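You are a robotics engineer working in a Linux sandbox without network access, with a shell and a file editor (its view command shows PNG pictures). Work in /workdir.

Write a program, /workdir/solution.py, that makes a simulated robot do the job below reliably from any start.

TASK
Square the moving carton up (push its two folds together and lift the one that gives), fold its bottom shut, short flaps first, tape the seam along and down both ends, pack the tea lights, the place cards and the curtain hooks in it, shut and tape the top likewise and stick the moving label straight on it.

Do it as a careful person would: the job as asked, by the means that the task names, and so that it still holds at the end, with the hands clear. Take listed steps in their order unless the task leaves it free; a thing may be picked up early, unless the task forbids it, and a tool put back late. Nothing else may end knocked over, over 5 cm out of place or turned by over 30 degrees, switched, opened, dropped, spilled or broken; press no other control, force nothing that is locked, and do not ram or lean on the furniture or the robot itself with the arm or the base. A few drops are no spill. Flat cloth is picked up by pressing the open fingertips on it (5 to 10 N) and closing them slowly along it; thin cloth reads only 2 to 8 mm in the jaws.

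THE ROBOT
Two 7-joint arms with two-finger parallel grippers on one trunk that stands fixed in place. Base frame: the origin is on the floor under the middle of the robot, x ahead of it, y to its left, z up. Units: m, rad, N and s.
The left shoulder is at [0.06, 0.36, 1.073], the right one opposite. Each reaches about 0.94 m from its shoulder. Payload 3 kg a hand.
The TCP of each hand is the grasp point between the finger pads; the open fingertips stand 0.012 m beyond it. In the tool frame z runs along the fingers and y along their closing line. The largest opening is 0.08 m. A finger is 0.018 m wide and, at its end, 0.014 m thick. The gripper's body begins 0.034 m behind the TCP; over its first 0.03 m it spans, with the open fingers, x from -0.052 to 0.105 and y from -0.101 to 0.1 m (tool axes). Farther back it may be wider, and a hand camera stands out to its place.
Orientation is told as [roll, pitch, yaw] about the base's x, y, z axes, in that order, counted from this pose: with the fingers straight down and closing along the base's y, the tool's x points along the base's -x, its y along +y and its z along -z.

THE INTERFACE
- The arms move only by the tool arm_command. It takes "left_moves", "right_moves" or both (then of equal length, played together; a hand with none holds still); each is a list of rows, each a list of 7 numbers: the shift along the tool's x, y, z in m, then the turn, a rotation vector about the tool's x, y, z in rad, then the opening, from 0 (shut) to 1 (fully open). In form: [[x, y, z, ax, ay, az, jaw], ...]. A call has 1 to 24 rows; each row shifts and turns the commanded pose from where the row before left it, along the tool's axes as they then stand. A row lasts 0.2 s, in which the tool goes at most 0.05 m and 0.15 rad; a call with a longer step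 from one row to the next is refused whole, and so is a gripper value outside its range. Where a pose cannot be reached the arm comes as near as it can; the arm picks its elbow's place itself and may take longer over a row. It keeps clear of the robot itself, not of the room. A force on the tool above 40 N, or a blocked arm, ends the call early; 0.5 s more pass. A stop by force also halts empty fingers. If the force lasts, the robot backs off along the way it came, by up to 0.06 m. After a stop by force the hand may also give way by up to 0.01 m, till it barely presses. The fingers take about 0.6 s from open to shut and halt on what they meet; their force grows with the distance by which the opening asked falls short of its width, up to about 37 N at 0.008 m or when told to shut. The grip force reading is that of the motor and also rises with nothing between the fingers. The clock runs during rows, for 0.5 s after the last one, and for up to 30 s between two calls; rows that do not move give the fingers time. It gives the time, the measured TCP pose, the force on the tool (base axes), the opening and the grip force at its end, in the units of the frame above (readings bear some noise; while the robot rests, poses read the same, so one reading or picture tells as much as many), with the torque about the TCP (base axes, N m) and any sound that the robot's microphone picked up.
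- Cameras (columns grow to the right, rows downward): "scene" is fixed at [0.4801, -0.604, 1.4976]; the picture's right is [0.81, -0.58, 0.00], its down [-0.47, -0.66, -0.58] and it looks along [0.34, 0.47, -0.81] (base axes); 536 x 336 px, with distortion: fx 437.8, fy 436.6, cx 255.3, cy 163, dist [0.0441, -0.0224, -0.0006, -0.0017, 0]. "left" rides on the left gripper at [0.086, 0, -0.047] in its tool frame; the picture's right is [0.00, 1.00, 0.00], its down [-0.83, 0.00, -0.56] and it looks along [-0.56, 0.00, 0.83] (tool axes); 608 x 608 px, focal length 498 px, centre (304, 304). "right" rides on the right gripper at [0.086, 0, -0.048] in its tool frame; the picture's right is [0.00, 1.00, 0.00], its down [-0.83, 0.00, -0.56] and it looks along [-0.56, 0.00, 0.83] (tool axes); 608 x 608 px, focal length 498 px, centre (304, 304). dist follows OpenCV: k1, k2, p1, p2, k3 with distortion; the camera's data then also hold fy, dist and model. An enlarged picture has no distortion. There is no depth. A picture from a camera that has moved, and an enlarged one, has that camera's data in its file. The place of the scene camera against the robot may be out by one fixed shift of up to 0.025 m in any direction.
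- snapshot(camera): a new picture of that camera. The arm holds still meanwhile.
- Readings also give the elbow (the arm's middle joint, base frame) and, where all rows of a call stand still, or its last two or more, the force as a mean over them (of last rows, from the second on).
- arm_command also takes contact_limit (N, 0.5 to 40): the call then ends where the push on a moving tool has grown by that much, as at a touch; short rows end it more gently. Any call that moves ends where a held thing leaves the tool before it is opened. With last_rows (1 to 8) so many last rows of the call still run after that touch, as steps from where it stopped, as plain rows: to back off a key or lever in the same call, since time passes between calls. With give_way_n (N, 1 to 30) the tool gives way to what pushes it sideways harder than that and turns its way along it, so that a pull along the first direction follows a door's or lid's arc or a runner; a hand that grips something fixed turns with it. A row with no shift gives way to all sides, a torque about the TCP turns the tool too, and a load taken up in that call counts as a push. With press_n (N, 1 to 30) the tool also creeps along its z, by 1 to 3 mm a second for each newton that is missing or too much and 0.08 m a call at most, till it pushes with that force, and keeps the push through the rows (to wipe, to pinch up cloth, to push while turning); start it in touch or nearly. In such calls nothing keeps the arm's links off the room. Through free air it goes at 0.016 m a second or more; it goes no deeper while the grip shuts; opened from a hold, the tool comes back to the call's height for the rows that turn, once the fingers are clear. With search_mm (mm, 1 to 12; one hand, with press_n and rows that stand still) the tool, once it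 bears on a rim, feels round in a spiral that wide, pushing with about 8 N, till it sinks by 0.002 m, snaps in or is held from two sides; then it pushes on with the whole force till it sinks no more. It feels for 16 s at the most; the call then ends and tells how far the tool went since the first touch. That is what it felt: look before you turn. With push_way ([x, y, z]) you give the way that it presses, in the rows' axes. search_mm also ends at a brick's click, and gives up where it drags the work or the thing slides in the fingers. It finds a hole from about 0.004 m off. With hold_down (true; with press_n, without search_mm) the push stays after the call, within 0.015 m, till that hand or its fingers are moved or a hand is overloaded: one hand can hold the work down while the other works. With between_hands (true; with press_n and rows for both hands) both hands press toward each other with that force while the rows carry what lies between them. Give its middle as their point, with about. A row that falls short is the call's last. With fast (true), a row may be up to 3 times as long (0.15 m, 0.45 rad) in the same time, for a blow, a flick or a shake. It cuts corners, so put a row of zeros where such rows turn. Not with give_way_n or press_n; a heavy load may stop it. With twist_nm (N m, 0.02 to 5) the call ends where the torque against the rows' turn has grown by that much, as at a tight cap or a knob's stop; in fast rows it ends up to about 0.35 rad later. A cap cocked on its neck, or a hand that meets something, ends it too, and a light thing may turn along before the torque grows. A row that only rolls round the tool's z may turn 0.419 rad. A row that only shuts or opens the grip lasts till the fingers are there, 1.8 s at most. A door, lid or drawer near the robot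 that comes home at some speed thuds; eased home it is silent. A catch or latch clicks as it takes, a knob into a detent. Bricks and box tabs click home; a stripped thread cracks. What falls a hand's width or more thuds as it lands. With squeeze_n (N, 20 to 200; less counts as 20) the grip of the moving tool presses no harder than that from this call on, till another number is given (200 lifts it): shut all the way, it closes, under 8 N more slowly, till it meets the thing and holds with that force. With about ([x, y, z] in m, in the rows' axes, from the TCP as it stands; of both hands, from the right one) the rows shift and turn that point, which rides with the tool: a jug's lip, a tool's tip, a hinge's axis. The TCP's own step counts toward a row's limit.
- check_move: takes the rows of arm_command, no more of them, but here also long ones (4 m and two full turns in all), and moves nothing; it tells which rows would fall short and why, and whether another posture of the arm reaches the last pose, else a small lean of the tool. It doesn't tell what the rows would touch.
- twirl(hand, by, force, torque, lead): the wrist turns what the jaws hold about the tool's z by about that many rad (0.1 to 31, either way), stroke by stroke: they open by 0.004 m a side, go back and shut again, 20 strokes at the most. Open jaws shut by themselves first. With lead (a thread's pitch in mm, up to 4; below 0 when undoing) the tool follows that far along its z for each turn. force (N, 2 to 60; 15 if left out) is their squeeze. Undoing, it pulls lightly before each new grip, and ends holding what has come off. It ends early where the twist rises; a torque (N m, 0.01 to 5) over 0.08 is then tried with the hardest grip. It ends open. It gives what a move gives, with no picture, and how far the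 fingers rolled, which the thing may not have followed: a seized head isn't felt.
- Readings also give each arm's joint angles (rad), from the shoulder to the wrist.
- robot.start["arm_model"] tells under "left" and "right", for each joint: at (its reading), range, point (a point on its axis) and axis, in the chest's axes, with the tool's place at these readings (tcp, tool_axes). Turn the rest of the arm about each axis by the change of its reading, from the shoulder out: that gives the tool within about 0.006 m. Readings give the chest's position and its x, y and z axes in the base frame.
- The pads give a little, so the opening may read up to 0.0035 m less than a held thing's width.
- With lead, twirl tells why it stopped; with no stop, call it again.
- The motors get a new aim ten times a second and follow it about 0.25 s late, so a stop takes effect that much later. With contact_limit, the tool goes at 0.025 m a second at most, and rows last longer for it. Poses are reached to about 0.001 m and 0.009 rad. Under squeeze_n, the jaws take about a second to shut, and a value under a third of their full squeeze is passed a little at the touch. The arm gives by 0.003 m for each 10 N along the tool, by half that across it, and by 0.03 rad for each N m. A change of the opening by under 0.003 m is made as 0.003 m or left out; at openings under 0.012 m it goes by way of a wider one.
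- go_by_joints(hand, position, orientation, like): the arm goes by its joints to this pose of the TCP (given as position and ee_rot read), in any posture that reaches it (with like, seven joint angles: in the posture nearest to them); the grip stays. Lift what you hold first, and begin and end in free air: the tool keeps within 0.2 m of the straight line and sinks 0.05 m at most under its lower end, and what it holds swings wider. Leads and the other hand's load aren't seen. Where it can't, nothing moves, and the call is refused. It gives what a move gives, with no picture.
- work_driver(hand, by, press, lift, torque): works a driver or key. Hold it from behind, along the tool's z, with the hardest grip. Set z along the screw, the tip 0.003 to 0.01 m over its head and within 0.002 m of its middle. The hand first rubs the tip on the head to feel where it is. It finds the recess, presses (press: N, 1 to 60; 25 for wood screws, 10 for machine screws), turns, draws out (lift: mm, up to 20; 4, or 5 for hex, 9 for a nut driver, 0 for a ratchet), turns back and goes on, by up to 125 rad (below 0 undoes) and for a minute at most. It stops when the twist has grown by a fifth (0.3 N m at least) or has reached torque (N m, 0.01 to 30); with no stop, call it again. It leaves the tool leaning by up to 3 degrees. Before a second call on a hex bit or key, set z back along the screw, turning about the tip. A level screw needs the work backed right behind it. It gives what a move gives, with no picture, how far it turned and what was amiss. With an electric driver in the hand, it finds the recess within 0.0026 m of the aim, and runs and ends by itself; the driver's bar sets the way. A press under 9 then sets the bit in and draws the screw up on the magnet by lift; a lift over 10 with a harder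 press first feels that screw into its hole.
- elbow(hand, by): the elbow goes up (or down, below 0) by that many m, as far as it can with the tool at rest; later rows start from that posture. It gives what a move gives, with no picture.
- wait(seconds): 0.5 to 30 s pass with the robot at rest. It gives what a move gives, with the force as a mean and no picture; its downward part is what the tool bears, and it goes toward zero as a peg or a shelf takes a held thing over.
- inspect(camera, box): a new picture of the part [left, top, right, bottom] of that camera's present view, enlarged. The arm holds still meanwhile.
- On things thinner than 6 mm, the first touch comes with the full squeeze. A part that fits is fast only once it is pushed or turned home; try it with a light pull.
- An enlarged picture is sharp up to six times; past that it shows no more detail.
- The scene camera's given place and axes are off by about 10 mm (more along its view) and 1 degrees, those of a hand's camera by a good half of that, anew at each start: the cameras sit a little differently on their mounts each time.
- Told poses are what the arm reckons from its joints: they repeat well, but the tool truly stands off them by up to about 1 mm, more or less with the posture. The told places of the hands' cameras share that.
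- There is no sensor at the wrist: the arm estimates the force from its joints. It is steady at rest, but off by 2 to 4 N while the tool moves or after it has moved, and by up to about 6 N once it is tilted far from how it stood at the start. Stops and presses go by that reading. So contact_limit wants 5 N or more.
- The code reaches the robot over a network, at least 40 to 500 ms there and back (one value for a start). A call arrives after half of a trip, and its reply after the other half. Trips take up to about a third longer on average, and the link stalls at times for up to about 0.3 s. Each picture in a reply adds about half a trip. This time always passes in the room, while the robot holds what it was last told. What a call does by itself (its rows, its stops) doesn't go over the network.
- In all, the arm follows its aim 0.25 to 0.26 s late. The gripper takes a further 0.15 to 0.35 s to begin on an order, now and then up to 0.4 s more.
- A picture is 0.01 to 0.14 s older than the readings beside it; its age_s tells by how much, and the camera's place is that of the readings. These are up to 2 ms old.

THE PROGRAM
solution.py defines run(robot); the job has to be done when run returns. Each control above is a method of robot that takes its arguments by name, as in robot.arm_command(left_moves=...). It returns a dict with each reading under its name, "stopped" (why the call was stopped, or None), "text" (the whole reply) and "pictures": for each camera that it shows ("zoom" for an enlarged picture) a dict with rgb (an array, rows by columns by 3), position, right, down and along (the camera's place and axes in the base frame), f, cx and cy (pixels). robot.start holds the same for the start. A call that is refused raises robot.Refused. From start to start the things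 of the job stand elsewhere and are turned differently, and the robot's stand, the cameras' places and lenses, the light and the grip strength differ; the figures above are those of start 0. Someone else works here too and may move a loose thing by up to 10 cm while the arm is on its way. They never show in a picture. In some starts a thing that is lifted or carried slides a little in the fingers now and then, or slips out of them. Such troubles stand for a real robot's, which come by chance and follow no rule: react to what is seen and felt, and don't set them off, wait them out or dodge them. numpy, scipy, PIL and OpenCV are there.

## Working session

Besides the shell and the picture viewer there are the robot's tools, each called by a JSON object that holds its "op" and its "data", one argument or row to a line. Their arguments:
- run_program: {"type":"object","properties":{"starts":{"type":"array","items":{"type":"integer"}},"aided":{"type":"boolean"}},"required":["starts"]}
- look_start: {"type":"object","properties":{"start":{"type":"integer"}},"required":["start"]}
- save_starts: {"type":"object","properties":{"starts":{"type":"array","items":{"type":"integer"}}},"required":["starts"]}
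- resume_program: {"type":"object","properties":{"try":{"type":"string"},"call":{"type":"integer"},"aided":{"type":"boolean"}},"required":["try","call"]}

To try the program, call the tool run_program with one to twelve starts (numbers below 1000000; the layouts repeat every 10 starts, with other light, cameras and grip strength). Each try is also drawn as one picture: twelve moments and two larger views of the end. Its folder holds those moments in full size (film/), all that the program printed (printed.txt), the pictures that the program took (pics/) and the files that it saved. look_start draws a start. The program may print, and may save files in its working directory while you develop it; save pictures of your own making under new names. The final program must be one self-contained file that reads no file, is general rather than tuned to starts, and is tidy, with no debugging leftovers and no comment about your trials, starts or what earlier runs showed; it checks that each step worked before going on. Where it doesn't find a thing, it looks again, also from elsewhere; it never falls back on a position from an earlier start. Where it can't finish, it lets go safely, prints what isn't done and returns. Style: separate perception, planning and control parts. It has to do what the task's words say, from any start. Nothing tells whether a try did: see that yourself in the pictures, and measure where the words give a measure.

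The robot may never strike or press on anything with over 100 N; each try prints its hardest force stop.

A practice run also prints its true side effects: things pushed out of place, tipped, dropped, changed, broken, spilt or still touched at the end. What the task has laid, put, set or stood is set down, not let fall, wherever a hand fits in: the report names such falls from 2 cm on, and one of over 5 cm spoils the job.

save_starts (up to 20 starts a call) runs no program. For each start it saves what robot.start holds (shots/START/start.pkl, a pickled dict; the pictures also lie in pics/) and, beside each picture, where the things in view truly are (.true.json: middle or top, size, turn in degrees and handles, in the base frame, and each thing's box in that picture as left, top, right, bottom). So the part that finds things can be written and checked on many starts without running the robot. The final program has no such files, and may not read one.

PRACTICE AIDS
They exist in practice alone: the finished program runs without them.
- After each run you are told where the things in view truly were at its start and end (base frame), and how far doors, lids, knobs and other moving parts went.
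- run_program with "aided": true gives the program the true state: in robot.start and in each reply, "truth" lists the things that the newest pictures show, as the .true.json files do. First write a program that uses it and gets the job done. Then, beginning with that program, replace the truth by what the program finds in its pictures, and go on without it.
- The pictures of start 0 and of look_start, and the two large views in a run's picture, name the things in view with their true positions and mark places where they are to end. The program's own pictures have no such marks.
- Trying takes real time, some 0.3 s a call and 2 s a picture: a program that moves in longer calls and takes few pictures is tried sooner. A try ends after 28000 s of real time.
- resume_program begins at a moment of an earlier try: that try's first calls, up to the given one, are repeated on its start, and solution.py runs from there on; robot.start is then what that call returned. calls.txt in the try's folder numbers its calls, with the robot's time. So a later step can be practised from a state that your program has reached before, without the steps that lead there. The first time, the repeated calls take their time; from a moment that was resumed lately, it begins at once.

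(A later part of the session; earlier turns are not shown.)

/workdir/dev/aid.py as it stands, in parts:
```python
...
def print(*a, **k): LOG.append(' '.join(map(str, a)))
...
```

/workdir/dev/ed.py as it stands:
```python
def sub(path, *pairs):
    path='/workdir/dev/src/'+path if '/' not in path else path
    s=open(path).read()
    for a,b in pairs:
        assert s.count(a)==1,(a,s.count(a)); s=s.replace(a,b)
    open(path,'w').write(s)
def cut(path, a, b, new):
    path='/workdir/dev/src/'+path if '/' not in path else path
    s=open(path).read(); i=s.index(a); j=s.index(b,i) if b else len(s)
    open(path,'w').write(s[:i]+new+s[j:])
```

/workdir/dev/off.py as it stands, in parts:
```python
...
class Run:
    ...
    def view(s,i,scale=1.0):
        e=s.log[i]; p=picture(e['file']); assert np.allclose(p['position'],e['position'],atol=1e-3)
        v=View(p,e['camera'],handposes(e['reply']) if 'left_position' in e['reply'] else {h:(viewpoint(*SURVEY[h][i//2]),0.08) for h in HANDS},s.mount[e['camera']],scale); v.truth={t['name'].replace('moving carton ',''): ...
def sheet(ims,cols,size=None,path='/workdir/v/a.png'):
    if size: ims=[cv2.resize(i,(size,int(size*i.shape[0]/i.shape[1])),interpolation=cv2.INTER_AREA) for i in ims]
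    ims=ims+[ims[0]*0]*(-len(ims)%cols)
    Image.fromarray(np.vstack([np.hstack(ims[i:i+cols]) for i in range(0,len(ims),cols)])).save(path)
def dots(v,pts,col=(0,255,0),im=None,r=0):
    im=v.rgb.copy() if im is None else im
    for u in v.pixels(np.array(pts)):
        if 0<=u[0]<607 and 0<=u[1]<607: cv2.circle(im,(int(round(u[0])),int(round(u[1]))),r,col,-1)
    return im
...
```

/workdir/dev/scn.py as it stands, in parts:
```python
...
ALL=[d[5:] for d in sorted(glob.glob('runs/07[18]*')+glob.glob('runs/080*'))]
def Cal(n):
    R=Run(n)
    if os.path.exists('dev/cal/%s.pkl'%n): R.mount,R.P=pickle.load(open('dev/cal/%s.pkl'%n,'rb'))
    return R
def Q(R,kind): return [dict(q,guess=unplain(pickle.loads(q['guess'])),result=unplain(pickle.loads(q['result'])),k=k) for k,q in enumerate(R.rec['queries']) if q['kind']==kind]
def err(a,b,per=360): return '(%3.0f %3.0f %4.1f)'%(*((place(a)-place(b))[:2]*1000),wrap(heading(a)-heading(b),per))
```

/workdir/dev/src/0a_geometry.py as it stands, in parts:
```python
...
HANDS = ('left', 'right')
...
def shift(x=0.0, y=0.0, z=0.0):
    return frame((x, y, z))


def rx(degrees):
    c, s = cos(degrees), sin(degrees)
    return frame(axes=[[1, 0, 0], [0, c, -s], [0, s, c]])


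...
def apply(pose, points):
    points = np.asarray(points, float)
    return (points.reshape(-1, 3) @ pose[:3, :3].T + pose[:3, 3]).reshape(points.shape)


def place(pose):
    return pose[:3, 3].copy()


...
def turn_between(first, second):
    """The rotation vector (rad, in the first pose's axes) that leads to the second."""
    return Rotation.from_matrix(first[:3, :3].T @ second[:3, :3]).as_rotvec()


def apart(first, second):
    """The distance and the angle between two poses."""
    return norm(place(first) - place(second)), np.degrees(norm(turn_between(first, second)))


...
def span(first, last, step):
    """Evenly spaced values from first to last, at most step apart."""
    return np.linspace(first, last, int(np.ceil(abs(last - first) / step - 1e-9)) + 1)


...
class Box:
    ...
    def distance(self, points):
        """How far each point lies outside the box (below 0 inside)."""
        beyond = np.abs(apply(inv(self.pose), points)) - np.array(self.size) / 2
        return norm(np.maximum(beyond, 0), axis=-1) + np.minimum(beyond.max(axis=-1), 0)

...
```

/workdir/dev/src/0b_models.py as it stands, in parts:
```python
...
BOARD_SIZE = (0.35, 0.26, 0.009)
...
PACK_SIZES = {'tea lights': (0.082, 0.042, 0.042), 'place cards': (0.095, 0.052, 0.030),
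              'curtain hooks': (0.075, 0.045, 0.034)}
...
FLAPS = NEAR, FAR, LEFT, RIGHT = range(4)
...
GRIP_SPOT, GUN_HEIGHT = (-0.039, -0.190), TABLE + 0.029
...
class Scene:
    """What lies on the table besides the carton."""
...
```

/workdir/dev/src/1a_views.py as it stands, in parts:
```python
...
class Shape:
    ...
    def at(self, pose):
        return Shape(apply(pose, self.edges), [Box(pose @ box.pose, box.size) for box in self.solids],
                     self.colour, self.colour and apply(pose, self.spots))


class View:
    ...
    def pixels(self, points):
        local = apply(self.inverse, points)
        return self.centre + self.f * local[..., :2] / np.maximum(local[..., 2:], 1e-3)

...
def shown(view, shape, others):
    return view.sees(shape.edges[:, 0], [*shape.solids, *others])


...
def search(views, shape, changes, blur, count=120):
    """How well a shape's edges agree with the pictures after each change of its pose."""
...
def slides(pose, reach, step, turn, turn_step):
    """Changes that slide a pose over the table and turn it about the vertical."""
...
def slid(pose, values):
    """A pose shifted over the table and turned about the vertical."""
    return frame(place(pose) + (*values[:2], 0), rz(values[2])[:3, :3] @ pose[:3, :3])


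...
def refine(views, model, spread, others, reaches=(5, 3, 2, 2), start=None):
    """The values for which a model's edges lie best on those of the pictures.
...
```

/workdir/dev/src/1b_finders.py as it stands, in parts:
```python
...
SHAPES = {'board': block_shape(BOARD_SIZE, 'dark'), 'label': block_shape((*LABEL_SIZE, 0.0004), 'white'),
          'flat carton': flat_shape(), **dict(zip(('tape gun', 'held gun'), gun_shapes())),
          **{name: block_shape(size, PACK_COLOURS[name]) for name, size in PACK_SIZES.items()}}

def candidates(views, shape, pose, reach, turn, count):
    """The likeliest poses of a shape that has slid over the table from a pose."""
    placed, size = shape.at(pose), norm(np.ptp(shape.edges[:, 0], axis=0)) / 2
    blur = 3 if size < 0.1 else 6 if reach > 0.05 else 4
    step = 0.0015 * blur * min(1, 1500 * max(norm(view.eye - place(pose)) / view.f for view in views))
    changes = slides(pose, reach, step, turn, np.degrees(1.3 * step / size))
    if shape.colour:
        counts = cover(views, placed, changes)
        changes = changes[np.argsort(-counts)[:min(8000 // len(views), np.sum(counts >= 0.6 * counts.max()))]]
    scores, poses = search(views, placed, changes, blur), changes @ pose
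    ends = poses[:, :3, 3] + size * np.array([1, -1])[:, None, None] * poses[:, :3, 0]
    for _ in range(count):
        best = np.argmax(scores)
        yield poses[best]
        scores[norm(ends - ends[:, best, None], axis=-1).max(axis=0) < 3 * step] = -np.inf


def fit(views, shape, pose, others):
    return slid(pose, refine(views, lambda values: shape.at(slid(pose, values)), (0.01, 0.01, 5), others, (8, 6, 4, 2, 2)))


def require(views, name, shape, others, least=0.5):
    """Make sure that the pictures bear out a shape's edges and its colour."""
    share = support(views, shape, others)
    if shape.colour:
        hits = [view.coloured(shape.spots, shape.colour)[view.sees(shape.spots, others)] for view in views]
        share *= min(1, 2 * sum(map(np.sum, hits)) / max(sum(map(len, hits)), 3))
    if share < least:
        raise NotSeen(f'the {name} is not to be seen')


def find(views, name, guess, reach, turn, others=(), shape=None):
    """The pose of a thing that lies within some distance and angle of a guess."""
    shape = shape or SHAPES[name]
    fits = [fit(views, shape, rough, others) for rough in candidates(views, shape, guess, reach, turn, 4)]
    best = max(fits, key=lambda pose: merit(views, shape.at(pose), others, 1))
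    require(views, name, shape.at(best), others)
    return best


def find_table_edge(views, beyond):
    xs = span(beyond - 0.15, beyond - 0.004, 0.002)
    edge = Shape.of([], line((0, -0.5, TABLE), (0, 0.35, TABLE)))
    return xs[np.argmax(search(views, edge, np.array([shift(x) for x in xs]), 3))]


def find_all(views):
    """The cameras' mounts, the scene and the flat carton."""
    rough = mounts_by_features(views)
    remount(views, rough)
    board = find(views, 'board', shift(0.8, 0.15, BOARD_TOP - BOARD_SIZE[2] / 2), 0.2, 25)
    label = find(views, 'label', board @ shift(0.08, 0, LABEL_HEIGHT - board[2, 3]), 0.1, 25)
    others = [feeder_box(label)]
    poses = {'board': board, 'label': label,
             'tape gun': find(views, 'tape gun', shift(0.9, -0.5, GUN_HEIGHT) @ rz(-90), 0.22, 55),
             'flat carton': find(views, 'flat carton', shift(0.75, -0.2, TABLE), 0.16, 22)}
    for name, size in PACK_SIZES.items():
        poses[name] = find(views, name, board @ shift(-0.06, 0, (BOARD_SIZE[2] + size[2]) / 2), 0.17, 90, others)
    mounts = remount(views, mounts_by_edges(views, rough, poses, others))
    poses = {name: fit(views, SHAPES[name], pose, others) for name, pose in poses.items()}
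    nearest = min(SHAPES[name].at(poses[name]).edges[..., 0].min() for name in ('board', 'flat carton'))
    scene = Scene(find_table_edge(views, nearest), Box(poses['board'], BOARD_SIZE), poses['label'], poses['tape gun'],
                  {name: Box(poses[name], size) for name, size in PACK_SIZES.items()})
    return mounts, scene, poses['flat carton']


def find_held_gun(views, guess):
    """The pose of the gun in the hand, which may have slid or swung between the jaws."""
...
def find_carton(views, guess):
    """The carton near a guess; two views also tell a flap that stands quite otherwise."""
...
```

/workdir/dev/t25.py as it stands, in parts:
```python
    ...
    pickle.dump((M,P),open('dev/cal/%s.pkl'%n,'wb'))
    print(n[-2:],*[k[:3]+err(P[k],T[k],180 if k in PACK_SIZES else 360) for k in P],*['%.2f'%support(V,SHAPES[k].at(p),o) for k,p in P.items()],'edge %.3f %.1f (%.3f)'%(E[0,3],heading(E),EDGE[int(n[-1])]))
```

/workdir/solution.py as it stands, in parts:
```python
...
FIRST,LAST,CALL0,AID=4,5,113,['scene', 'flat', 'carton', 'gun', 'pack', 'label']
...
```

```bash
cd /workdir; export OMP_NUM_THREADS=1 OPENBLAS_NUM_THREADS=1; cat > /tmp/e.py <<'E'
exec(open('dev/ed.py').read())
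cut('1b_finders.py','def fit(views','def require(','''def fit(views, shape, pose, others):
    """The pose next to a rough one; a fine search tells close parallel edges apart."""
    def refined(start, reaches):
        return slid(start, refine(views, lambda values: shape.at(slid(start, values)), (0.01, 0.01, 5), others, reaches))

    pose = refined(pose, (8, 6, 4))
    changes = slides(pose, 0.005, 0.001, 0, 1)
    return refined(changes[np.argmax(search(views, shape.at(pose), changes, 1, 300))] @ pose, (2, 2))


''')
E
python3 /tmp/e.py; (python3 dev/t31.py 0 > /tmp/o0 2>&1 &  python3 dev/t31.py 1 > /tmp/o1 2>&1; wait); cat /tmp/o0 /tmp/o1 | grep -v inhand.\(
```

```text
  hover ('32', 20, 'tea lights') [ 5.6 -0.8 -0.1] [0.73 1.  ]
  hover ('55', 25, 'place cards') [58.5  2.  -0. ] [0.3 0.5]
flat 46 median [ 0.57 -0.02 -0.02  0.81  1.    0.68] sd [0.73 0.67 0.32] min [0.64 1.  ]
gun 22 median [-1.76 -0.67  0.91  0.72  1.    0.2 ] sd [1.34 0.79 0.55] min [0.63 0.88]
hover 34 median [ 0.01 -0.47 -0.15  0.75  1.    0.05] sd [9.96 1.14 0.23] min [0.3 0.5]
label 4 median [-0.13  0.57 -0.33  0.82  0.88  0.13] sd [0.6  0.44 0.24] min [0.75 0.75]
inhand 15 median [ 0.2  -0.67  0.15  0.57  1.    0.04] sd [18.77  6.35  2.15] min [0.41 1.  ]
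  hover ('51', 24, 'place cards') [-0.7 -3.7  0.2] [0.8 1. ]
flat 41 median [ 0.57  0.03 -0.07  0.82  1.    0.7 ] sd [0.73 0.84 0.25] min [0.7 1. ]
gun 22 median [-0.11 -0.57  1.47  0.74  1.    0.21] sd [1.43 0.85 0.53] min [0.63 0.88]
hover 38 median [ 0.29 -0.14  0.21  0.73  1.    0.06] sd [1.17 1.22 0.25] min [0.65 1.  ]
label 2 median [ 0.1  -0.56 -0.09  0.79  0.94  0.13] sd [1.48 1.05 0.08] min [0.74 0.88]
inhand 11 median [ 0.17 -0.59 -0.44  0.51  1.    0.04] sd [1.69 2.44 1.54] min [0.48 1.  ]
```

```bash
cd /workdir; export OMP_NUM_THREADS=1 OPENBLAS_NUM_THREADS=1; cat > dev/t33.py <<'E'
exec(open('dev/t31.py').read())
for n in ALL[int(sys.argv[1])::2]:
    R=Run(n); R.mount={h:np.eye(4) for h in HANDS}; q=Q(R,'scene')[0]; S=q['result']; V=[R.view(i) for i in q['views']]; t=time.time()
    try: m,s,f=find_all(V)
    except Exception as e: print(n,repr(e)); continue
    F=Q(R,'flat')[0]['result']
    print(n[-2:],'edge %.3f'%s.table_edge,'board',err(s.board.pose,S.board.pose,180),'flat',err(f,F),'gun',err(s.gun,S.gun),'label',err(s.label,S.label),*[err(s.packs[k].pose,S.packs[k].pose,180) for k in PACK_SIZES],'%.0fs'%(time.time()-t))
E
(python3 dev/t33.py 0 > /tmp/o0 2>&1 &  python3 dev/t33.py 1 > /tmp/o1 2>&1; wait); cat /tmp/o0 /tmp/o1 | sort
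```

```text
30 edge 0.557 board (  2   0 -0.4) flat (  1   0  0.3) gun (  0   3  0.8) label (  2  -0 -0.3) (  2   1 -0.3) (241 -18 -82.8) (  2   1 -0.5) 13s
31 edge 0.554 board ( -1   1  0.3) flat ( -1  -0 -0.0) gun (  4   4  1.6) label ( -2   1  0.5) ( -1   1  0.4) ( -2   2  0.2) ( -1   1  0.2) 14s
32 edge 0.556 board (  1  -1 -0.4) flat ( -1  -1 -0.4) gun ( -5   2 -0.2) label (  0  -2 -0.3) (  1  -0 -0.3) (  2  -0 -0.4) (  2  -1 -0.4) 12s
33 edge 0.555 board ( -0   2  0.2) flat (  0  -1 -0.2) gun ( -0   3  0.6) label ( -0   2  0.3) ( -0   2  0.4) ( -0   2  0.1) (  0   1  0.3) 11s
34 edge 0.605 board ( -0   0  0.5) flat ( -1  -1  0.2) gun ( -1  -1 -0.7) label ( -1  -0  0.7) ( -1  -0  0.6) ( -1   0  0.5) ( -1   0  0.5) 12s
35 edge 0.557 board (  1   1 -0.1) flat (  1   0 -0.3) gun (  2   4  1.0) label (  1   0 -0.2) (  1   1 -0.1) (  1   1 -0.1) (  1  -0 -0.2) 11s
36 edge 0.553 board ( -1  -1  0.1) flat (  1  -1 -0.2) gun (  1   4  1.4) label ( -1  -1  0.1) ( -1  -1  0.1) ( -1  -1  0.1) ( -1  -1 -0.0) 12s
37 edge 0.556 board ( -1  -1 -0.1) flat ( -1  -1  0.1) gun ( -2   1  0.3) label ( -2  -0 -0.1) ( -1  -0 -0.1) ( -1   0 -0.2) ( -1   0 -0.1) 12s
38 edge 0.521 board (  0   1 -0.3) flat (  0   0  0.1) gun (  1   4  0.6) label ( -1   1 -0.3) (  0   1 -0.3) ( -0   1 -0.4) (  0   1 -0.3) 12s
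39 edge 0.555 board (  1   1 -0.1) flat ( -1   0 -0.0) gun ( -2   3  0.9) label (  1   1  0.1) (  1   1  0.0) (245 -59 -83.1) (  1   1 -0.1) 11s
40 edge 0.556 board ( -0  -0 -0.3) flat ( -0  -1  0.4) gun (  1   1  1.1) label ( -0  -0 -0.2) ( -0   1 -0.2) ( -1   0 -0.3) ( -1   0 -0.4) 12s
41 edge 0.557 board (  0  -0  0.3) flat (  0  -1 -0.0) gun (  4   3  1.2) label ( -1  -0  0.3) (  0  -1  0.3) (  0  -1  0.4) ( -1  -0  0.3) 11s
42 edge 0.555 board ( -0   0 -0.1) flat ( -1  -0 -0.1) gun ( -3   2  0.1) label ( -1   0  0.0) ( -1   1 -0.1) ( -0   1 -0.1) ( -0   1 -0.1) 11s
43 edge 0.556 board ( -0   0  0.2) flat ( -0  -1 -0.3) gun ( -1   2  0.4) label ( -1   0  0.3) ( -0   0  0.2) ( -0   0  0.3) (  1  -0  0.2) 11s
44 edge 0.607 board (  1   1  0.3) flat ( -1   0 -0.1) gun ( -3   5  1.1) label ( -1  -1  0.3) (  0   0  0.0) (  0   1  0.3) (  0   0  0.1) 12s
45 edge 0.556 board (  0   2 -0.1) flat ( -0   1 -0.3) gun (  1   4  1.1) label (  0   2 -0.1) ( -0   2 -0.1) (221 -30  5.3) (  0   2 -0.1) 11s
46 edge 0.553 board ( -0  -0 -0.1) flat ( -0   0 -0.4) gun ( -1   5  1.3) label ( -1  -1  0.3) ( -0   0  0.0) (242 -59 -83.3) ( -0   0 -0.3) 12s
47 edge 0.555 board ( -0  -0 -0.0) flat (  0  -1  0.2) gun ( -1   2  0.5) label ( -1   0  0.1) ( -0   0  0.0) ( -0   1 -0.1) ( -1   1  0.0) 12s
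48 edge 0.514 board (  1   1 -0.5) flat ( -0   1 -0.1) gun ( -1   4  0.6) label ( -0   0 -0.5) (  1   1 -0.5) (  1   2 -0.6) (  1   1 -0.5) 12s
49 edge 0.558 board (  2  -1  0.0) flat (  1  -1 -0.0) gun ( -1   4  1.1) label (  1  -1  0.1) (  2  -1 -0.1) (  1  -1 -0.0) (  1  -1 -0.1) 12s
50 edge 0.557 board (  2   1 -0.4) flat (  1   1  0.3) gun (  0   3  0.8) label (  1   1 -0.3) (  2   1 -0.2) (  1   1 -0.4) (  1   1 -0.4) 12s
51 edge 0.557 board (  0   0  0.2) flat (  0  -0 -0.1) gun (  2   3  1.2) label ( -0   0  0.2) (  1   1  0.2) ( -0   1  0.4) (  0   0  0.2) 11s
53 edge 0.556 board (  1   1  0.0) flat (  0   0 -0.5) gun ( -2   4  0.5) label (  0   0  0.1) (  1   1  0.2) (  1   1  0.1) (  2   0 -0.0) 11s
54 edge 0.604 board ( -1   1  0.6) flat (  0  -1  0.4) gun ( -0   0 -0.4) label ( -1   0  0.7) ( -1  -0  0.6) ( -2   0  0.6) ( -1   1  0.6) 11s
55 edge 0.558 board (  1   0  0.0) flat (  2   0 -0.1) gun (  4   4  1.0) label (  1  -0  0.2) (  1  -0  0.2) (241 -12 -89.3) (  1   0 -0.1) 11s
56 edge 0.553 board ( -0   1 -0.2) flat ( -1  -0 -0.5) gun ( -2   3  1.1) label ( -0   1 -0.2) ( -0   1 -0.1) (242 -21 -89.1) ( -0   1 -0.2) 11s
58 edge 0.521 board (  1   0 -0.5) flat (  1   1  0.0) gun ( -1   5  0.6) label ( -0  -0 -0.4) (  1   0 -0.4) (  1   1 -0.5) (  1   1 -0.4) 11s
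```

```bash
cd /workdir; export OMP_NUM_THREADS=1 OPENBLAS_NUM_THREADS=1; cat > dev/t28.py <<'E'
exec(open('dev/t31.py').read())
for n in [a for a in ALL if a[-2:] in sys.argv[1:]]:
    R=Cal(n); S=Q(R,'scene')[0]['result']; tt=[]
    for q in Q(R,'carton'):
        V=[R.view(i) for i in q['views']]; t=time.time(); C=find_carton(V,q['guess']); T=q['result']; tt.append((time.time()-t,LAST[0]))
        if max(apart(C.pose,T.pose)*np.array([1/0.0035,1/1.5]))>1 or abs(C.corner-T.corner)>3 or any(abs(C.upper[f]-a)>8 for f,a in q['seen'].items()) or LAST[0]<0.45: print(n[-2:],'%2d'%q['k'],R.log[q['views'][0]]['tag'][:12].ljust(12),len(V),err(C.pose,T.pose),'c%3.0f%+.0f'%(T.corner,C.corner-T.corner),' '.join('%3d%+3.0f'%(q['seen'][f],C.upper[f]-q['seen'][f]) if f in q['seen'] else '   %3.0f'%C.upper[f] for f in FLAPS),'s %.2f'%LAST[0],'%.1fs'%(time.time()-t))
    print(n,len(tt),np.round(np.mean(tt,0),2))
E
(python3 dev/t28.py 41 42 43 44 50 > /tmp/o0 2>&1 &  python3 dev/t28.py 45 46 47 48 49 > /tmp/o1 2>&1; wait); cat /tmp/o0 /tmp/o1
```

```text
numpy/_core/fromnumeric.py:3860: RuntimeWarning: Mean of empty slice.
  return _methods._mean(a, axis=axis, dtype=dtype,
numpy/_core/_methods.py:144: RuntimeWarning: invalid value encountered in scalar divide
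  ret = ret.dtype.type(ret / rcount)
41  6 square the c 2 ( -1  -5  0.4) c100-2   0 +1   0 -3   0 -0   0 +1 s 0.51 2.4s
078_start41 15 [1.69 0.64]
078_start42 24 [1.53 0.66]
078_start43 17 [1.79 0.66]
078_start44 0 nan
50 10 fold the bot 1 (  3  -1 -1.4) c 92+0  92 -2  92 -3   0 -0  -3+10 s 0.57 0.5s
080_start50 24 [1.58 0.59]
numpy/_core/fromnumeric.py:3860: RuntimeWarning: Mean of empty slice.
  return _methods._mean(a, axis=axis, dtype=dtype,
numpy/_core/_methods.py:144: RuntimeWarning: invalid value encountered in scalar divide
  ret = ret.dtype.type(ret / rcount)
078_start45 17 [1.74 0.65]
078_start46 0 nan
078_start47 24 [1.52 0.62]
078_start48 16 [1.71 0.66]
49  6 square the c 2 ( 15 -11  9.9) c101-10   0 +3   0 +1   0 +0   0 +2 s 0.46 2.4s
49  8 fold the bot 2 ( -0   0 -1.7) c 88+1   0 -1  58 +0  -1 +1  -1 +1 s 0.58 2.4s
49 10 fold the bot 1 (  2  -3 -1.1) c 92+0  92 -3  93 -3  -1 -0  -3+10 s 0.63 0.4s
49 16 tape the bot 1 (  3  -3 -0.4) c 92+0  88 -0  88 +0  52 -5  50 +0 s 0.65 0.4s
078_start49 24 [1.54 0.65]
```

```bash
cd /workdir; export OMP_NUM_THREADS=1 OPENBLAS_NUM_THREADS=1; cat > /tmp/e.py <<'E'
exec(open('dev/ed.py').read())
sub('1b_finders.py',
('def candidates(views, shape, pose, reach, turn, count):\n    """The likeliest poses of a shape that has slid over the table from a pose."""','def candidates(views, shape, pose, reach, turn, count, others=()):\n    """The likeliest poses of a shape that has slid over the table from a pose, but not into other things."""'),
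('''    if shape.colour:
        counts =''','''    for box in others:
        changes = changes[box.distance((changes @ pose)[:, :3, 3]) > 0.015]
    if shape.colour:
        counts ='''),
('candidates(views, shape, guess, reach, turn, 4)]','candidates(views, shape, guess, reach, turn, 4, others)]'),
('''def find_table_edge(views, beyond):
    xs = span(beyond - 0.15, beyond - 0.004, 0.002)
''','''def find_table_edge(views, board):
    xs = board[0, 3] + span(-0.3, -0.18, 0.002)
'''),
('''    nearest = min(SHAPES[name].at(poses[name]).edges[..., 0].min() for name in ('board', 'flat carton'))
    scene = Scene(find_table_edge(views, nearest), Box(poses['board'], BOARD_SIZE), poses['label'], poses['tape gun'],
''','''    scene = Scene(find_table_edge(views, board), Box(poses['board'], BOARD_SIZE), poses['label'], poses['tape gun'],
'''))
sub('dev/t33.py',("'edge %.3f'%s.table_edge,","'edge %.3f'%s.table_edge,'%.3f'%(s.board.pose[0,3]-s.table_edge),"))
sub('dev/t28.py',("C=find_carton(V,q['guess']);","C=find_carton(V,replace(q['guess'],corner=100) if q['k']==Q(R,'carton')[0]['k'] else q['guess']);"))
E
python3 /tmp/e.py; (python3 dev/t33.py 0 > /tmp/o0 2>&1 &  python3 dev/t33.py 1 > /tmp/o1 2>&1; wait); cat /tmp/o0 /tmp/o1 | sort | cut -c1-22,105-
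```

```text
30 edge 0.557 0.216 bo2   1 -0.3) (  1   0 -0.4) (  2   1 -0.5) 13s
31 edge 0.555 0.228 bo1   1  0.4) ( -2   2  0.2) ( -1   1  0.2) 13s
32 edge 0.556 0.210 bo1  -0 -0.3) (  2  -0 -0.4) (  2  -1 -0.4) 13s
33 edge 0.556 0.227 bo0   2  0.4) ( -0   2  0.1) (  0   1  0.3) 11s
34 edge 0.605 0.207 bo1  -0  0.6) ( -1   0  0.5) ( -1   0  0.5) 13s
35 edge 0.557 0.236 bo1   1 -0.1) (  1   1 -0.1) (  1  -0 -0.2) 12s
36 edge 0.556 0.222 bo1  -1  0.1) ( -1  -1  0.1) ( -1  -1 -0.0) 10s
37 edge 0.555 0.214 bo1  -0 -0.1) ( -1   0 -0.2) ( -1   0 -0.1) 12s
38 edge 0.555 0.194 bo0   1 -0.3) ( -0   1 -0.4) (  0   1 -0.3) 9s
39 edge 0.557 0.212 bo1   1  0.0) (  0   2 -0.0) (  1   1 -0.1) 9s
40 edge 0.557 0.214 bo0   1 -0.2) ( -1   0 -0.3) ( -1   0 -0.4) 9s
41 edge 0.557 0.226 bo0  -1  0.3) (  0  -1  0.4) ( -1  -0  0.3) 9s
42 edge 0.556 0.209 bo1   1 -0.1) ( -0   1 -0.1) ( -0   1 -0.1) 8s
43 edge 0.556 0.227 bo0   0  0.2) ( -0   0  0.3) (  1  -0  0.2) 9s
44 edge 0.606 0.206 bo0   0  0.0) (  0   1  0.3) (  0   0  0.1) 8s
45 edge 0.556 0.237 bo0   2 -0.0) ( -0   2 -0.1) (  0   2 -0.1) 8s
46 edge 0.557 0.222 bo0   0  0.0) ( -1  -0 -0.1) ( -0  -0 -0.3) 9s
47 edge 0.556 0.214 bo0   0  0.0) ( -0   1 -0.1) ( -1   1  0.0) 9s
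48 edge 0.555 0.195 bo1   1 -0.5) (  1   2 -0.6) (  1   1 -0.5) 9s
49 edge 0.557 0.213 bo2  -1 -0.1) (  1  -1 -0.0) (  1  -1 -0.1) 8s
50 edge 0.557 0.216 bo2   1 -0.2) (  1   1 -0.4) (  1   1 -0.4) 10s
51 edge 0.556 0.227 bo1   1  0.2) ( -0   1  0.4) (  0   0  0.2) 9s
53 edge 0.556 0.229 bo1   1  0.2) (  1   1  0.1) (  2   0 -0.0) 9s
54 edge 0.605 0.206 bo1  -0  0.6) ( -2   0  0.6) ( -1   1  0.6) 9s
55 edge 0.559 0.235 bo1  -0  0.2) (  1  -0  0.0) (  1   0 -0.1) 10s
56 edge 0.556 0.223 bo0   1 -0.1) ( -0   1 -0.2) ( -0   1 -0.2) 10s
58 edge 0.558 0.193 bo1   0 -0.4) (  1   1 -0.5) (  1   1 -0.4) 11s
```

```bash
cd /workdir; export OMP_NUM_THREADS=1 OPENBLAS_NUM_THREADS=1; cat > dev/t34.py <<'E'
exec(open('dev/t31.py').read())
for n in ALL[int(sys.argv[1])::2]:
    R=Cal(n)
    for q in Q(R,'carton')[:1]:
        V=[R.view(i) for i in q['views']]; t=time.time(); C=find_carton(V,replace(q['guess'],corner=100)); T=q['result']
        print(n[-2:],'guess',err(q['guess'].pose,T.pose),'found',err(C.pose,T.pose),'c%3.0f%+.0f'%(T.corner,C.corner-T.corner),'s %.2f'%LAST[0])
    for q in Q(R,'gun'):
        if not q['carried']: continue
E
(python3 dev/t34.py 0 > /tmp/o0 2>&1 &  python3 dev/t34.py 1 > /tmp/o1 2>&1; wait); cat /tmp/o0 /tmp/o1 | sort; cat runs/081*/log.txt | head -40; ls runs/081*/pics
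```

```text
30 guess (130  51 -42.0) found ( 96  46 -11.2) c 88+11 s 0.22
31 guess (367  28 -10.0) found (323  93 21.1) c 45+48 s 0.18
32 guess (  0  -4  4.0) found (  1   1 -0.4) c 99-1 s 0.58
33 guess ( 12  15  3.0) found (  0  -0 -0.0) c100-1 s 0.57
34 guess (  1   7  3.0) found (  1  -0  1.0) c 99-0 s 0.52
37 guess (  2   2  3.0) found ( -2  -3  0.1) c100-0 s 0.59
38 guess (  3   3  3.0) found ( -0  -1  0.3) c100-0 s 0.58
40 guess ( 10  27 -3.0) found (  1  -2 -0.4) c 98+0 s 0.61
41 guess (  1  -4  4.0) found (  2  -1  0.3) c100-0 s 0.61
42 guess (  2   0  3.0) found ( -2  -0 -0.1) c100-0 s 0.65
43 guess (  2  -3  4.0) found ( -0  -1  0.4) c101-0 s 0.65
45 guess (  1  -4  3.0) found ( -1   0 -0.3) c100-0 s 0.63
47 guess (  1  -4  3.0) found ( -1  -1 -0.2) c100-0 s 0.56
48 guess (  2   2  3.0) found ( -1  -0  0.1) c100-0 s 0.63
49 guess (  3  -3  4.0) found (  0  -0  0.5) c101-0 s 0.63
50 guess (  1   1  3.0) found (  0   0 -0.1) c100+0 s 0.56
51 guess (  2  -1  3.0) found (  0   0 -0.2) c101-1 s 0.68
53 guess (  1  -2  4.0) found (  0   1  0.2) c101-0 s 0.66
54 guess (  2  -5  4.0) found ( -1  -1  0.8) c 98-0 s 0.65
55 guess (  4  -3  3.0) found (  1  -1 -0.0) c101-0 s 0.63
56 guess (  3   0  4.0) found ( -1   1  0.4) c100-1 s 0.64
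58 guess (  2   2  3.0) found ( -0  -0  0.4) c100-0 s 0.63
== 4 tape the bottom (call 113, 306 s)
  gun (0.880 -0.640 0.769|-101) guess (0.880 -0.638 0.769|-101)
-55 [ 0.6  0.1  0.   1.6  0.1  1.1 -0.4]
  gun in hand off [-1.  0.  0.] [-2. -2. -1.] 0
   pitch, slide [-0.5 -0.8 -0.1] grip 26.9
-40 [ 0.6 -0.   0.1  1.9 -0.   0.8  0. ]
  gun in hand off [ 0. -1.  1.] [-3. -2.  0.] 0
   pitch, slide [-0.5 -1.4  0.5] grip 27.3
-25 [ 0.7  0.1  0.1  1.8 -0.3  0.8  0.6]
  gun in hand off [ 0. -1.  1.] [-3. -2. -0.] 0
   pitch, slide [-0.5 -1.2  0.2] grip 26.9
-70 [-0.4  0.4  1.   1.5 -0.   1.  -0.7]
  gun in hand off [ 0. -1.  1.] [-2. -2. -1.] 0
   pitch, slide [-1.1 -1.2 -0. ] grip 26.9
FAILED Trouble("the arm stopped: stopped in row 2 (left hand): the force on the tool changed by as much as was asked; the commanded pose now lies on the row's line, as far along as the tool got") [('tape', 1748), ('move', 1704), ('move', 1167)] [ 0.3  0.7  0.   1.8  0.6  0.6 -1.8] [ 0.2  0.8 -0.6  1.   1.8  1.7  1.3]
146_right.json
146_right.png
157_left.json
157_left.png
159_left.json
159_left.png
161_left.json
161_left.png
163_left.json
163_left.png
164_right.json
164_right.png
169_scene.json
169_scene.png
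```

```bash
cd /workdir; export OMP_NUM_THREADS=1 OPENBLAS_NUM_THREADS=1; cat > dev/t35.py <<'E'
exec(open('dev/t31.py').read())
R=Run('081'); R.mount,_=pickle.load(open('dev/cal/080_start50.pkl','rb')); ims=[]
sh=SHAPES['held gun']
for q in Q(R,'gun'):
    if not q['carried']: continue
    V=[R.view(i) for i in q['views']]; T=q['result']
    for d in ((0,0,0),(0.012,0.004,8),(-0.02,-0.006,-12)):
        g=T@shift(*GRIP_SPOT)@shift(0,d[0],d[1])@rx(d[2])@inv(shift(*GRIP_SPOT)); t=time.time()
        G=find_held_gun(V,g); E=inv(T)@G
        print(np.round(place(E)*1000,1),np.round(np.degrees(turn_between(T,G)),1),np.round(LAST,2),'%.1fs'%(time.time()-t))
    v=V[0]; s=sh.at(T); ims.append(up(dots(v,s.edges[shown(v,s,()),0])))
sheet(ims,2)
E
python3 dev/t35.py
```

```text
[ 0.  -0.9 -0.7] [-0.1  0.  -0. ] [0.62 1.  ] 0.2s
[-0.  -0.8 -0.7] [-0.2 -0.  -0. ] [0.62 1.  ] 0.1s
[ 0.  -1.4 -0.9] [ 0.1  0.  -0. ] [0.63 1.  ] 0.1s
[ 0.   0.8 -1.8] [-0.3 -0.   0. ] [0.64 1.  ] 0.2s
[ 0.   0.8 -1.7] [-0.3 -0.  -0. ] [0.64 1.  ] 0.1s
[ 0.   0.2 -1.8] [-0.1  0.   0. ] [0.63 1.  ] 0.1s
[-0.   0.8 -1.3] [-0.3 -0.  -0. ] [0.61 1.  ] 0.2s
[-0.   0.9 -1.3] [-0.3  0.   0. ] [0.62 1.  ] 0.1s
[-0.   0.4 -1.3] [-0.2 -0.  -0. ] [0.6 1. ] 0.1s
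[-0.   1.3  1.7] [ 0.8 -0.   0. ] [0.54 1.  ] 0.2s
[-0.   1.4  1.8] [ 0.7 -0.  -0. ] [0.55 1.  ] 0.1s
[-0.   0.8  1.8] [ 1.5 -0.   0. ] [0.55 1.  ] 0.1s
```

View /workdir/v/a.png

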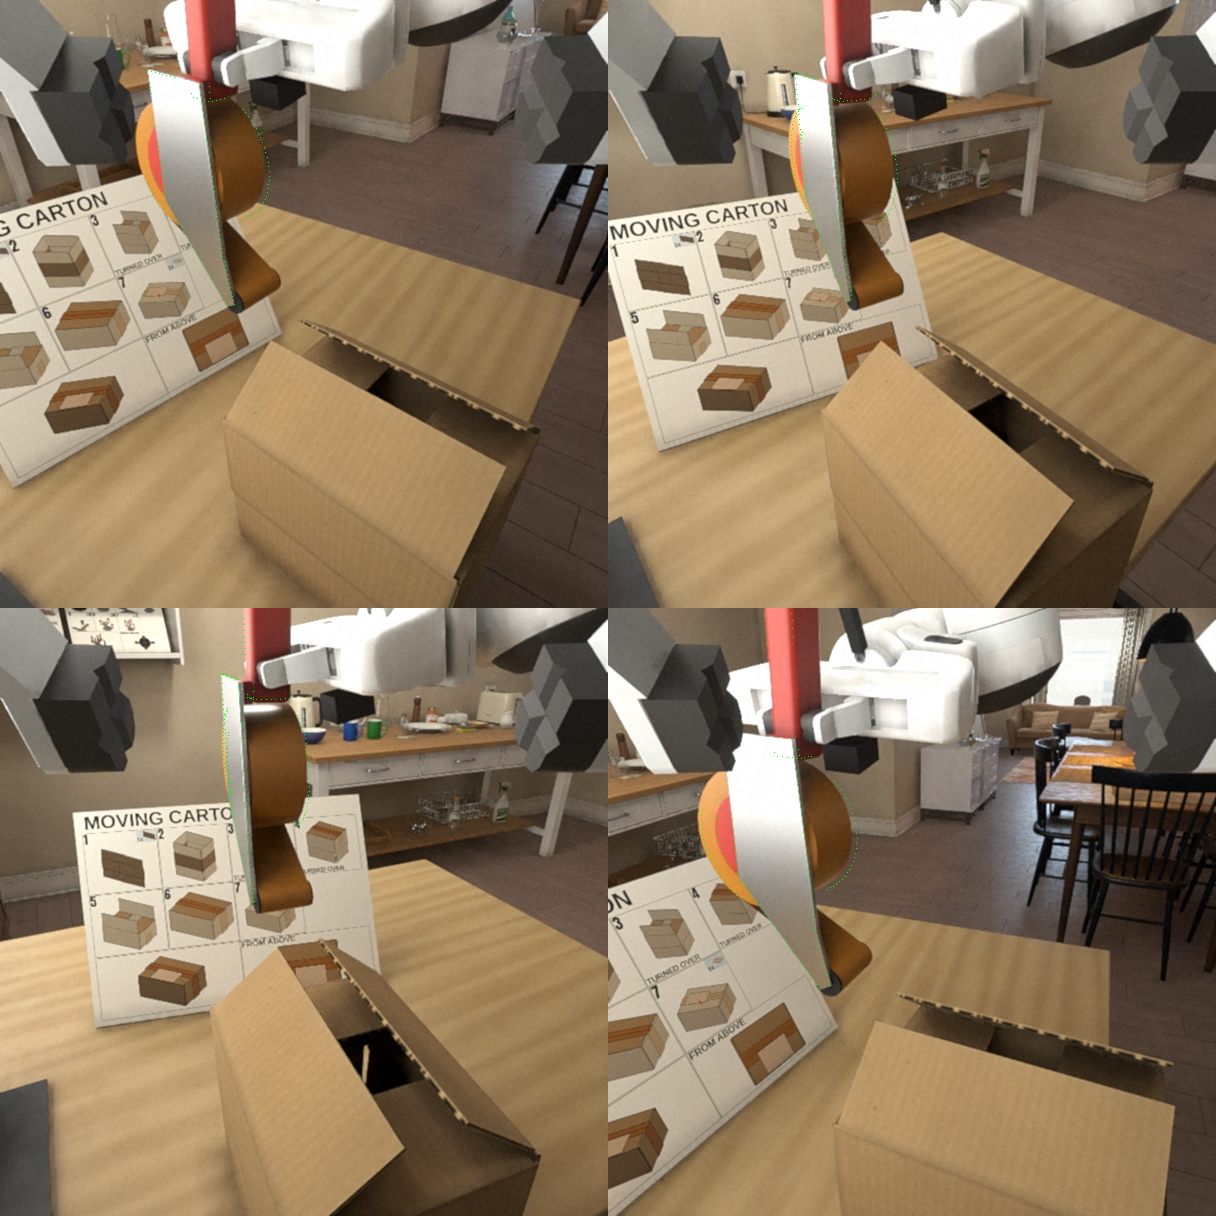

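```bash
cd /workdir; export OMP_NUM_THREADS=1 OPENBLAS_NUM_THREADS=1; grep -v "carton (\|flat (" runs/080_start50/log.txt | cut -c1-120 | head -150; cat > dev/t36.py <<'E'
exec(open('dev/t31.py').read())
ims=[]
for n in ('080_start50','080_start54'):
    R=Cal(n)
    qs=Q(R,'carton')
    for a,b in zip(qs,qs[1:]+[None]):
        tag=R.log[a['views'][0]]['tag']
        if (tag.startswith('tape') or tag.startswith('pack')) and (b is None or R.log[b['views'][0]]['tag']!=tag):
            ims+=[up(R.view(i).rgb) for i in a['views']]
sheet(ims,4,330)
E
python3 dev/t36.py
```

```text
== 0 look round (call 0, 0 s)
== 1 square the carton up (call 16, 17 s)
  gun (0.880 -0.588 0.769|-101) guess (0.880 -0.588 0.769|-101)
   #32 drag_flat:958  r F[0 1 8] e[0 0 0] 
   #33 drag_flat:960  r F[5 7 8] e[0 0 0] 
   #41 square_up:982  l F[ 0 20  0] e[4 9 1] r F[  1 -20  -1] e[  0 -11   2] 
   #43 square_up:983  l F[ 0  8 -1] e[1 3 0] 
   #46 square_up:986  l F[-1 12  1] e[3 6 1] r F[  0 -14   2] e[ 1 -7  1] 
   #47 square_up:989  l F[ 0 11  0] e[2 6 0] r F[  0 -12   2] e[ 1 -7  1] 
   #48 square_up:990  l F[ 1 13  0] e[3 6 0] r F[  2 -13   4] e[ 1 -7  1] 
   #49 square_up:991  l F[ 1 13 -1] e[ 4  6 -1] r F[  1 -12   6] e[ 1 -7  0] 
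   #50 square_up:992  l F[ 0 14  2] e[3 6 0] r F[  0 -12   8] e[ 1 -7  2] 
== 2 turn the carton to the working place (call 57, 100 s)
== 3 fold the bottom shut (call 66, 116 s)
   #75 crease:1023  r F[2 0 8] e[1 0 2] 
   #82 tuck_short_flaps:1033  r F[0 0 8] e[0 0 2] 
   #84 tuck_short_flaps:1036  r F[-1  0  8] e[ 0 -1  2] 
   #85 tuck_short_flaps:1037  l F[1 6 7] e[0 1 4] 
   #103 fold_long_flaps:1054  l F[0 2 7] e[ 0 -1  3] 
   #105 fold_long_flaps:1055  r F[ 0 -2  8] e[0 1 2] 
== 4 tape the bottom (call 113, 306 s)
  gun (0.880 -0.640 0.769|-101) guess (0.880 -0.638 0.769|-101)
  gun in hand off [-0. -0.  2.] [-3. -1.  1.] 0
   pitch, slide [-0.8 -0.9  1.6] grip 27.0
   #125 tape:1127  l F[ 1  1 16] e[ 0 -1  8] 
   #126 tape:1129  l F[ 1  1 15] e[ 0 -1  7] 
   #127 tape:1130  l F[-1  2 16] e[ 0 -1  7] rip
   #129 tape:1131  l F[ 1  2 16] e[ 0 -1  7] r F[ 1 -1  7] e[2 1 2] rip rip,
   #130 tape:1132  r F[ 1 -2  6] e[2 1 1] 
   #134 tape:1136  l F[-2  3 11] e[ 0 -1  8] 
   #135 tape:1138  l F[-2  3 12] e[ 0 -1  8] rip
   #136 tape:1138  l F[-3  3 12] e[-1 -1  8] rip rip,
   #138 tape:1138  l F[-3  3 12] e[ 0 -1  8] rip rip,
   #139 tape:1138  l F[-3  3 12] e[ 0 -1  8] rip
   #140 tape:1138  l F[-3  3 12] e[ 0 -1  8] 
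   #141 tape:1138  l F[-2  3 11] e[ 0 -1  8] 
   #142 tape:1138  l F[ 1  1 11] e[ 1 -1  8] rip
   #143 tape:1138  l F[ 1  1 11] e[1 0 8] rip
   #144 tape:1139  l F[ 0  1 11] e[ 1 -1  8] snap
   #149 put_gun_back:1106  r F[2 0 2] e[2 2 3] 
   #150 put_gun_back:1107  r F[ 1  0 -1] e[1 2 3] 
== 5 turn the carton over (call 155, 407 s)
   #157 turn_over:1154  l F[ 0 13  3] e[2 6 0] r F[  0 -13   6] e[ 0 -6  0] 
   #158 turn_over:1155  l F[ 1 12  0] e[ 2  6 -1] r F[  0 -12   2] e[ 0 -6  0] 
   #160 turn_over:1156  l F[-1 13  8] e[2 6 3] r F[ -1 -13  13] e[ 0 -6  3] 
   #163 turn_over:1160  l F[ 1 16  2] e[ 3  6 -1] r F[ -1 -14   5] e[ 1 -6  0] 
   #164 turn_over:1161  l F[ 0 12  0] e[ 2  6 -1] r F[  0 -13   3] e[ 0 -7 -1] 
   #165 turn_over:1162  l F[ 2 12  4] e[2 5 1] r F[ -1 -13   5] e[ 0 -7  0] 
== 6 spread the long flaps (call 172, 445 s)
   #174 splay:1175  l F[ 0 -3  4] e[ 0 -2  3] 
== 7 pack the three packs (call 180, 458 s)
  tea lights (0.657 0.070 0.770|-7) guess (0.657 0.070 0.770|-7)
gap tea lights 0.0419
  place cards (0.636 0.190 0.764|-93) guess (0.636 0.190 0.764|-93)
gap place cards 0.0518
  curtain hooks (0.721 0.186 0.766|-84) guess (0.721 0.186 0.766|-84)
gap curtain hooks 0.0448
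  curtain hooks (0.628 0.049 0.766|-89) guess (0.628 0.049 0.766|-89)
gap curtain hooks 0.0448
== 8 fold the top shut (call 238, 585 s)
   #254 tuck_short_flaps:1033  r F[ 1 -1  7] e[ 0 -1  1] 
   #258 tuck_short_flaps:1037  l F[1 4 8] e[1 0 4] 
   #260 tuck_short_flaps:1039  r F[ 1 -2  6] e[ 0 -1  1] 
   #270 fold_long_flaps:1055  r F[ 0 -3 11] e[0 0 2] 
== 9 tape the top (call 278, 764 s)
  gun (0.882 -0.639 0.769|-101) guess (0.880 -0.640 0.769|-101)
  gun in hand off [-0. -2.  1.] [-2. -3. -0.] 0
   pitch, slide [-0.5 -2.   0.3] grip 27.0
   #290 tape:1127  l F[ 0  0 12] e[ 0 -1  7] 
   #291 tape:1129  l F[ 0  0 12] e[ 0 -1  7] 
   #292 tape:1130  l F[ 0  0 12] e[ 0 -1  7] 
   #294 tape:1131  l F[ 0  0 12] e[ 0 -1  7] rip rip,
   #295 tape:1132  r F[ 1 -1  6] e[1 1 2] 
   #298 tape:1135  r F[ 0 -2  7] e[1 1 2] 
   #299 tape:1136  l F[-4  5 12] e[0 0 7] r F[ 0 -2  6] e[1 1 2] 
   #300 tape:1138  l F[-4  5 12] e[0 0 7] r F[ 0 -2  8] e[1 1 2] rip
   #301 tape:1138  l F[-4  4 12] e[0 0 7] rip rip,
   #303 tape:1138  l F[-3  4 12] e[0 0 7] rip rip,
   #304 tape:1138  l F[-3  4 12] e[1 0 7] rip rip,
   #305 tape:1138  l F[-3  4 12] e[1 0 7] 
   #306 tape:1138  l F[-3  4 12] e[1 0 7] 
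   #307 tape:1138  l F[ 0  1 12] e[1 0 7] rip
   #308 tape:1138  l F[ 0  1 12] e[1 0 7] rip rip, snap,
   #309 tape:1139  l F[ 0  2 12] e[1 0 7] snap
== 10 stick the label on (call 320, 865 s)
   #325 label:1249  l F[0 2 7] e[1 0 4] 
   #331 label:1256  l F[2 2 8] e[3 0 3] 
   #332 label:1258  l F[4 2 7] e[2 0 3] 
   #333 label:1259  l F[3 2 7] e[2 0 3] r F[-2  0 11] e[0 1 4] 
   #334 label:1260  r F[-2  0 11] e[0 1 4] 
   #335 label:1261  r F[-1  0 11] e[0 1 4] 
   #336 label:1262  r F[-2 -1 11] e[0 1 4] 
   #339 label:1266  r F[-2  0 11] e[0 1 4] 
   #341 label:1266  r F[-2  0 10] e[0 0 4] 
   #343 label:1266  r F[-1 -1 13] e[0 1 4] 
   #345 label:1266  r F[-2 -1 12] e[0 0 4] 
```

View /workdir/v/a.png

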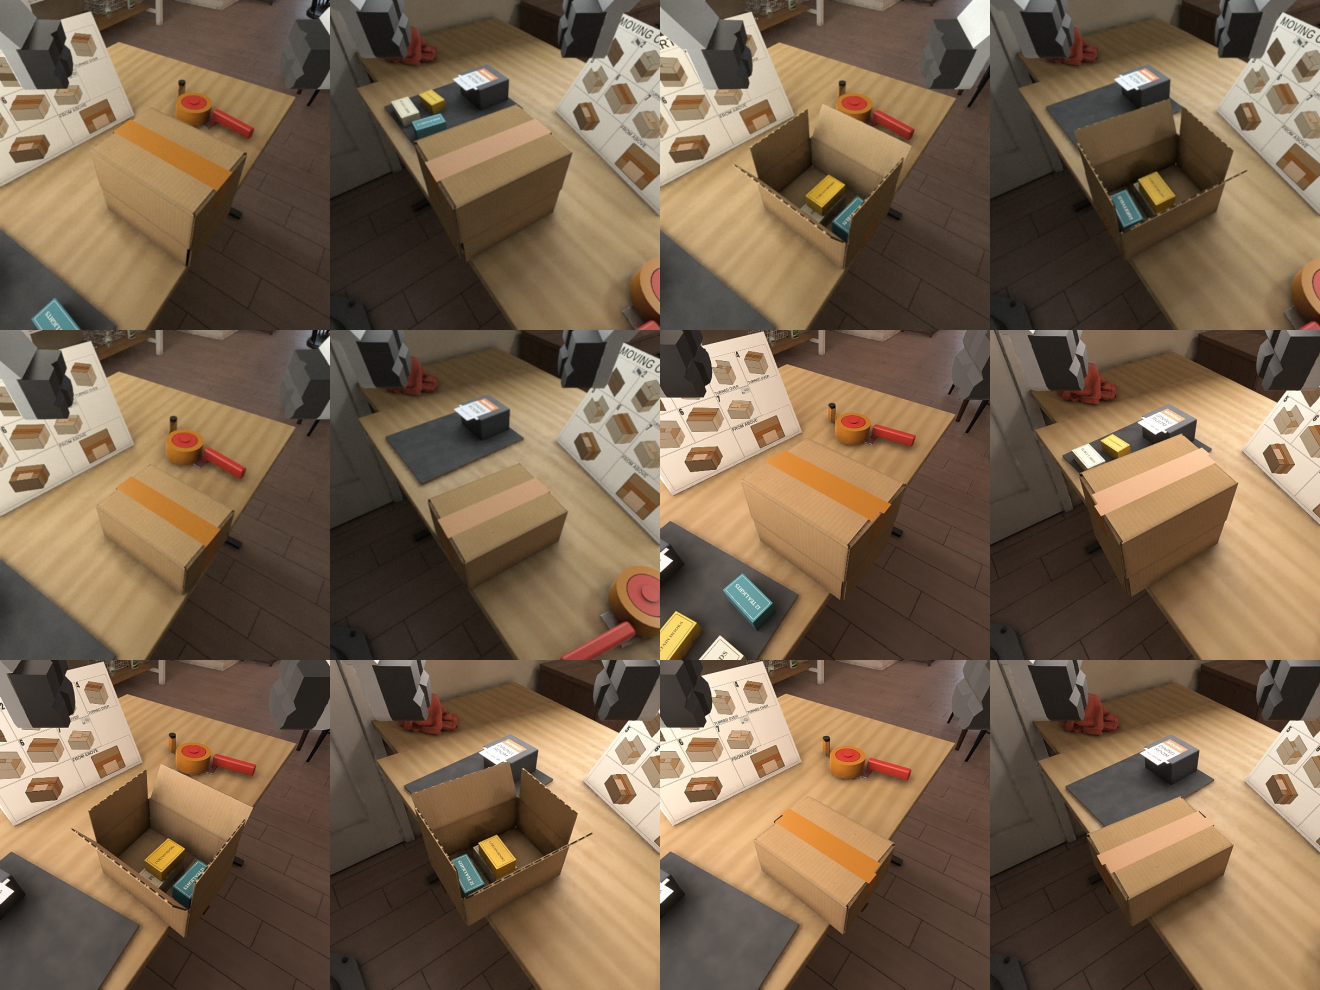

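```bash
cd /workdir; export OMP_NUM_THREADS=1 OPENBLAS_NUM_THREADS=1; cat > dev/t36.py <<'E'
exec(open('dev/t31.py').read())
ims=[]
for n in ('080_start50','080_start54','080_start53','078_start42'):
    R=Cal(n)
    qs=Q(R,'carton')
    for a,b in zip(qs,qs[1:]+[None]):
        tag=R.log[a['views'][0]]['tag']
        if (tag.startswith('tape')) and (b is None or R.log[b['views'][0]]['tag']!=tag):
            for i in a['views']:
                v=R.view(i); f=a['result'].face; u=v.pixels(apply(f,(-0.113,0,-0.02))).astype(int)
                im=np.pad(v.rgb,((80,80),(80,80),(0,0)))[u[1]+10:u[1]+150,u[0]+10:u[0]+150]
                ims.append(up(cv2.resize((255*(im/255.)**0.6).astype(np.uint8),(300,300),interpolation=cv2.INTER_CUBIC)))
sheet(ims,4)
E
python3 dev/t36.py
```

```text
(no output)
```

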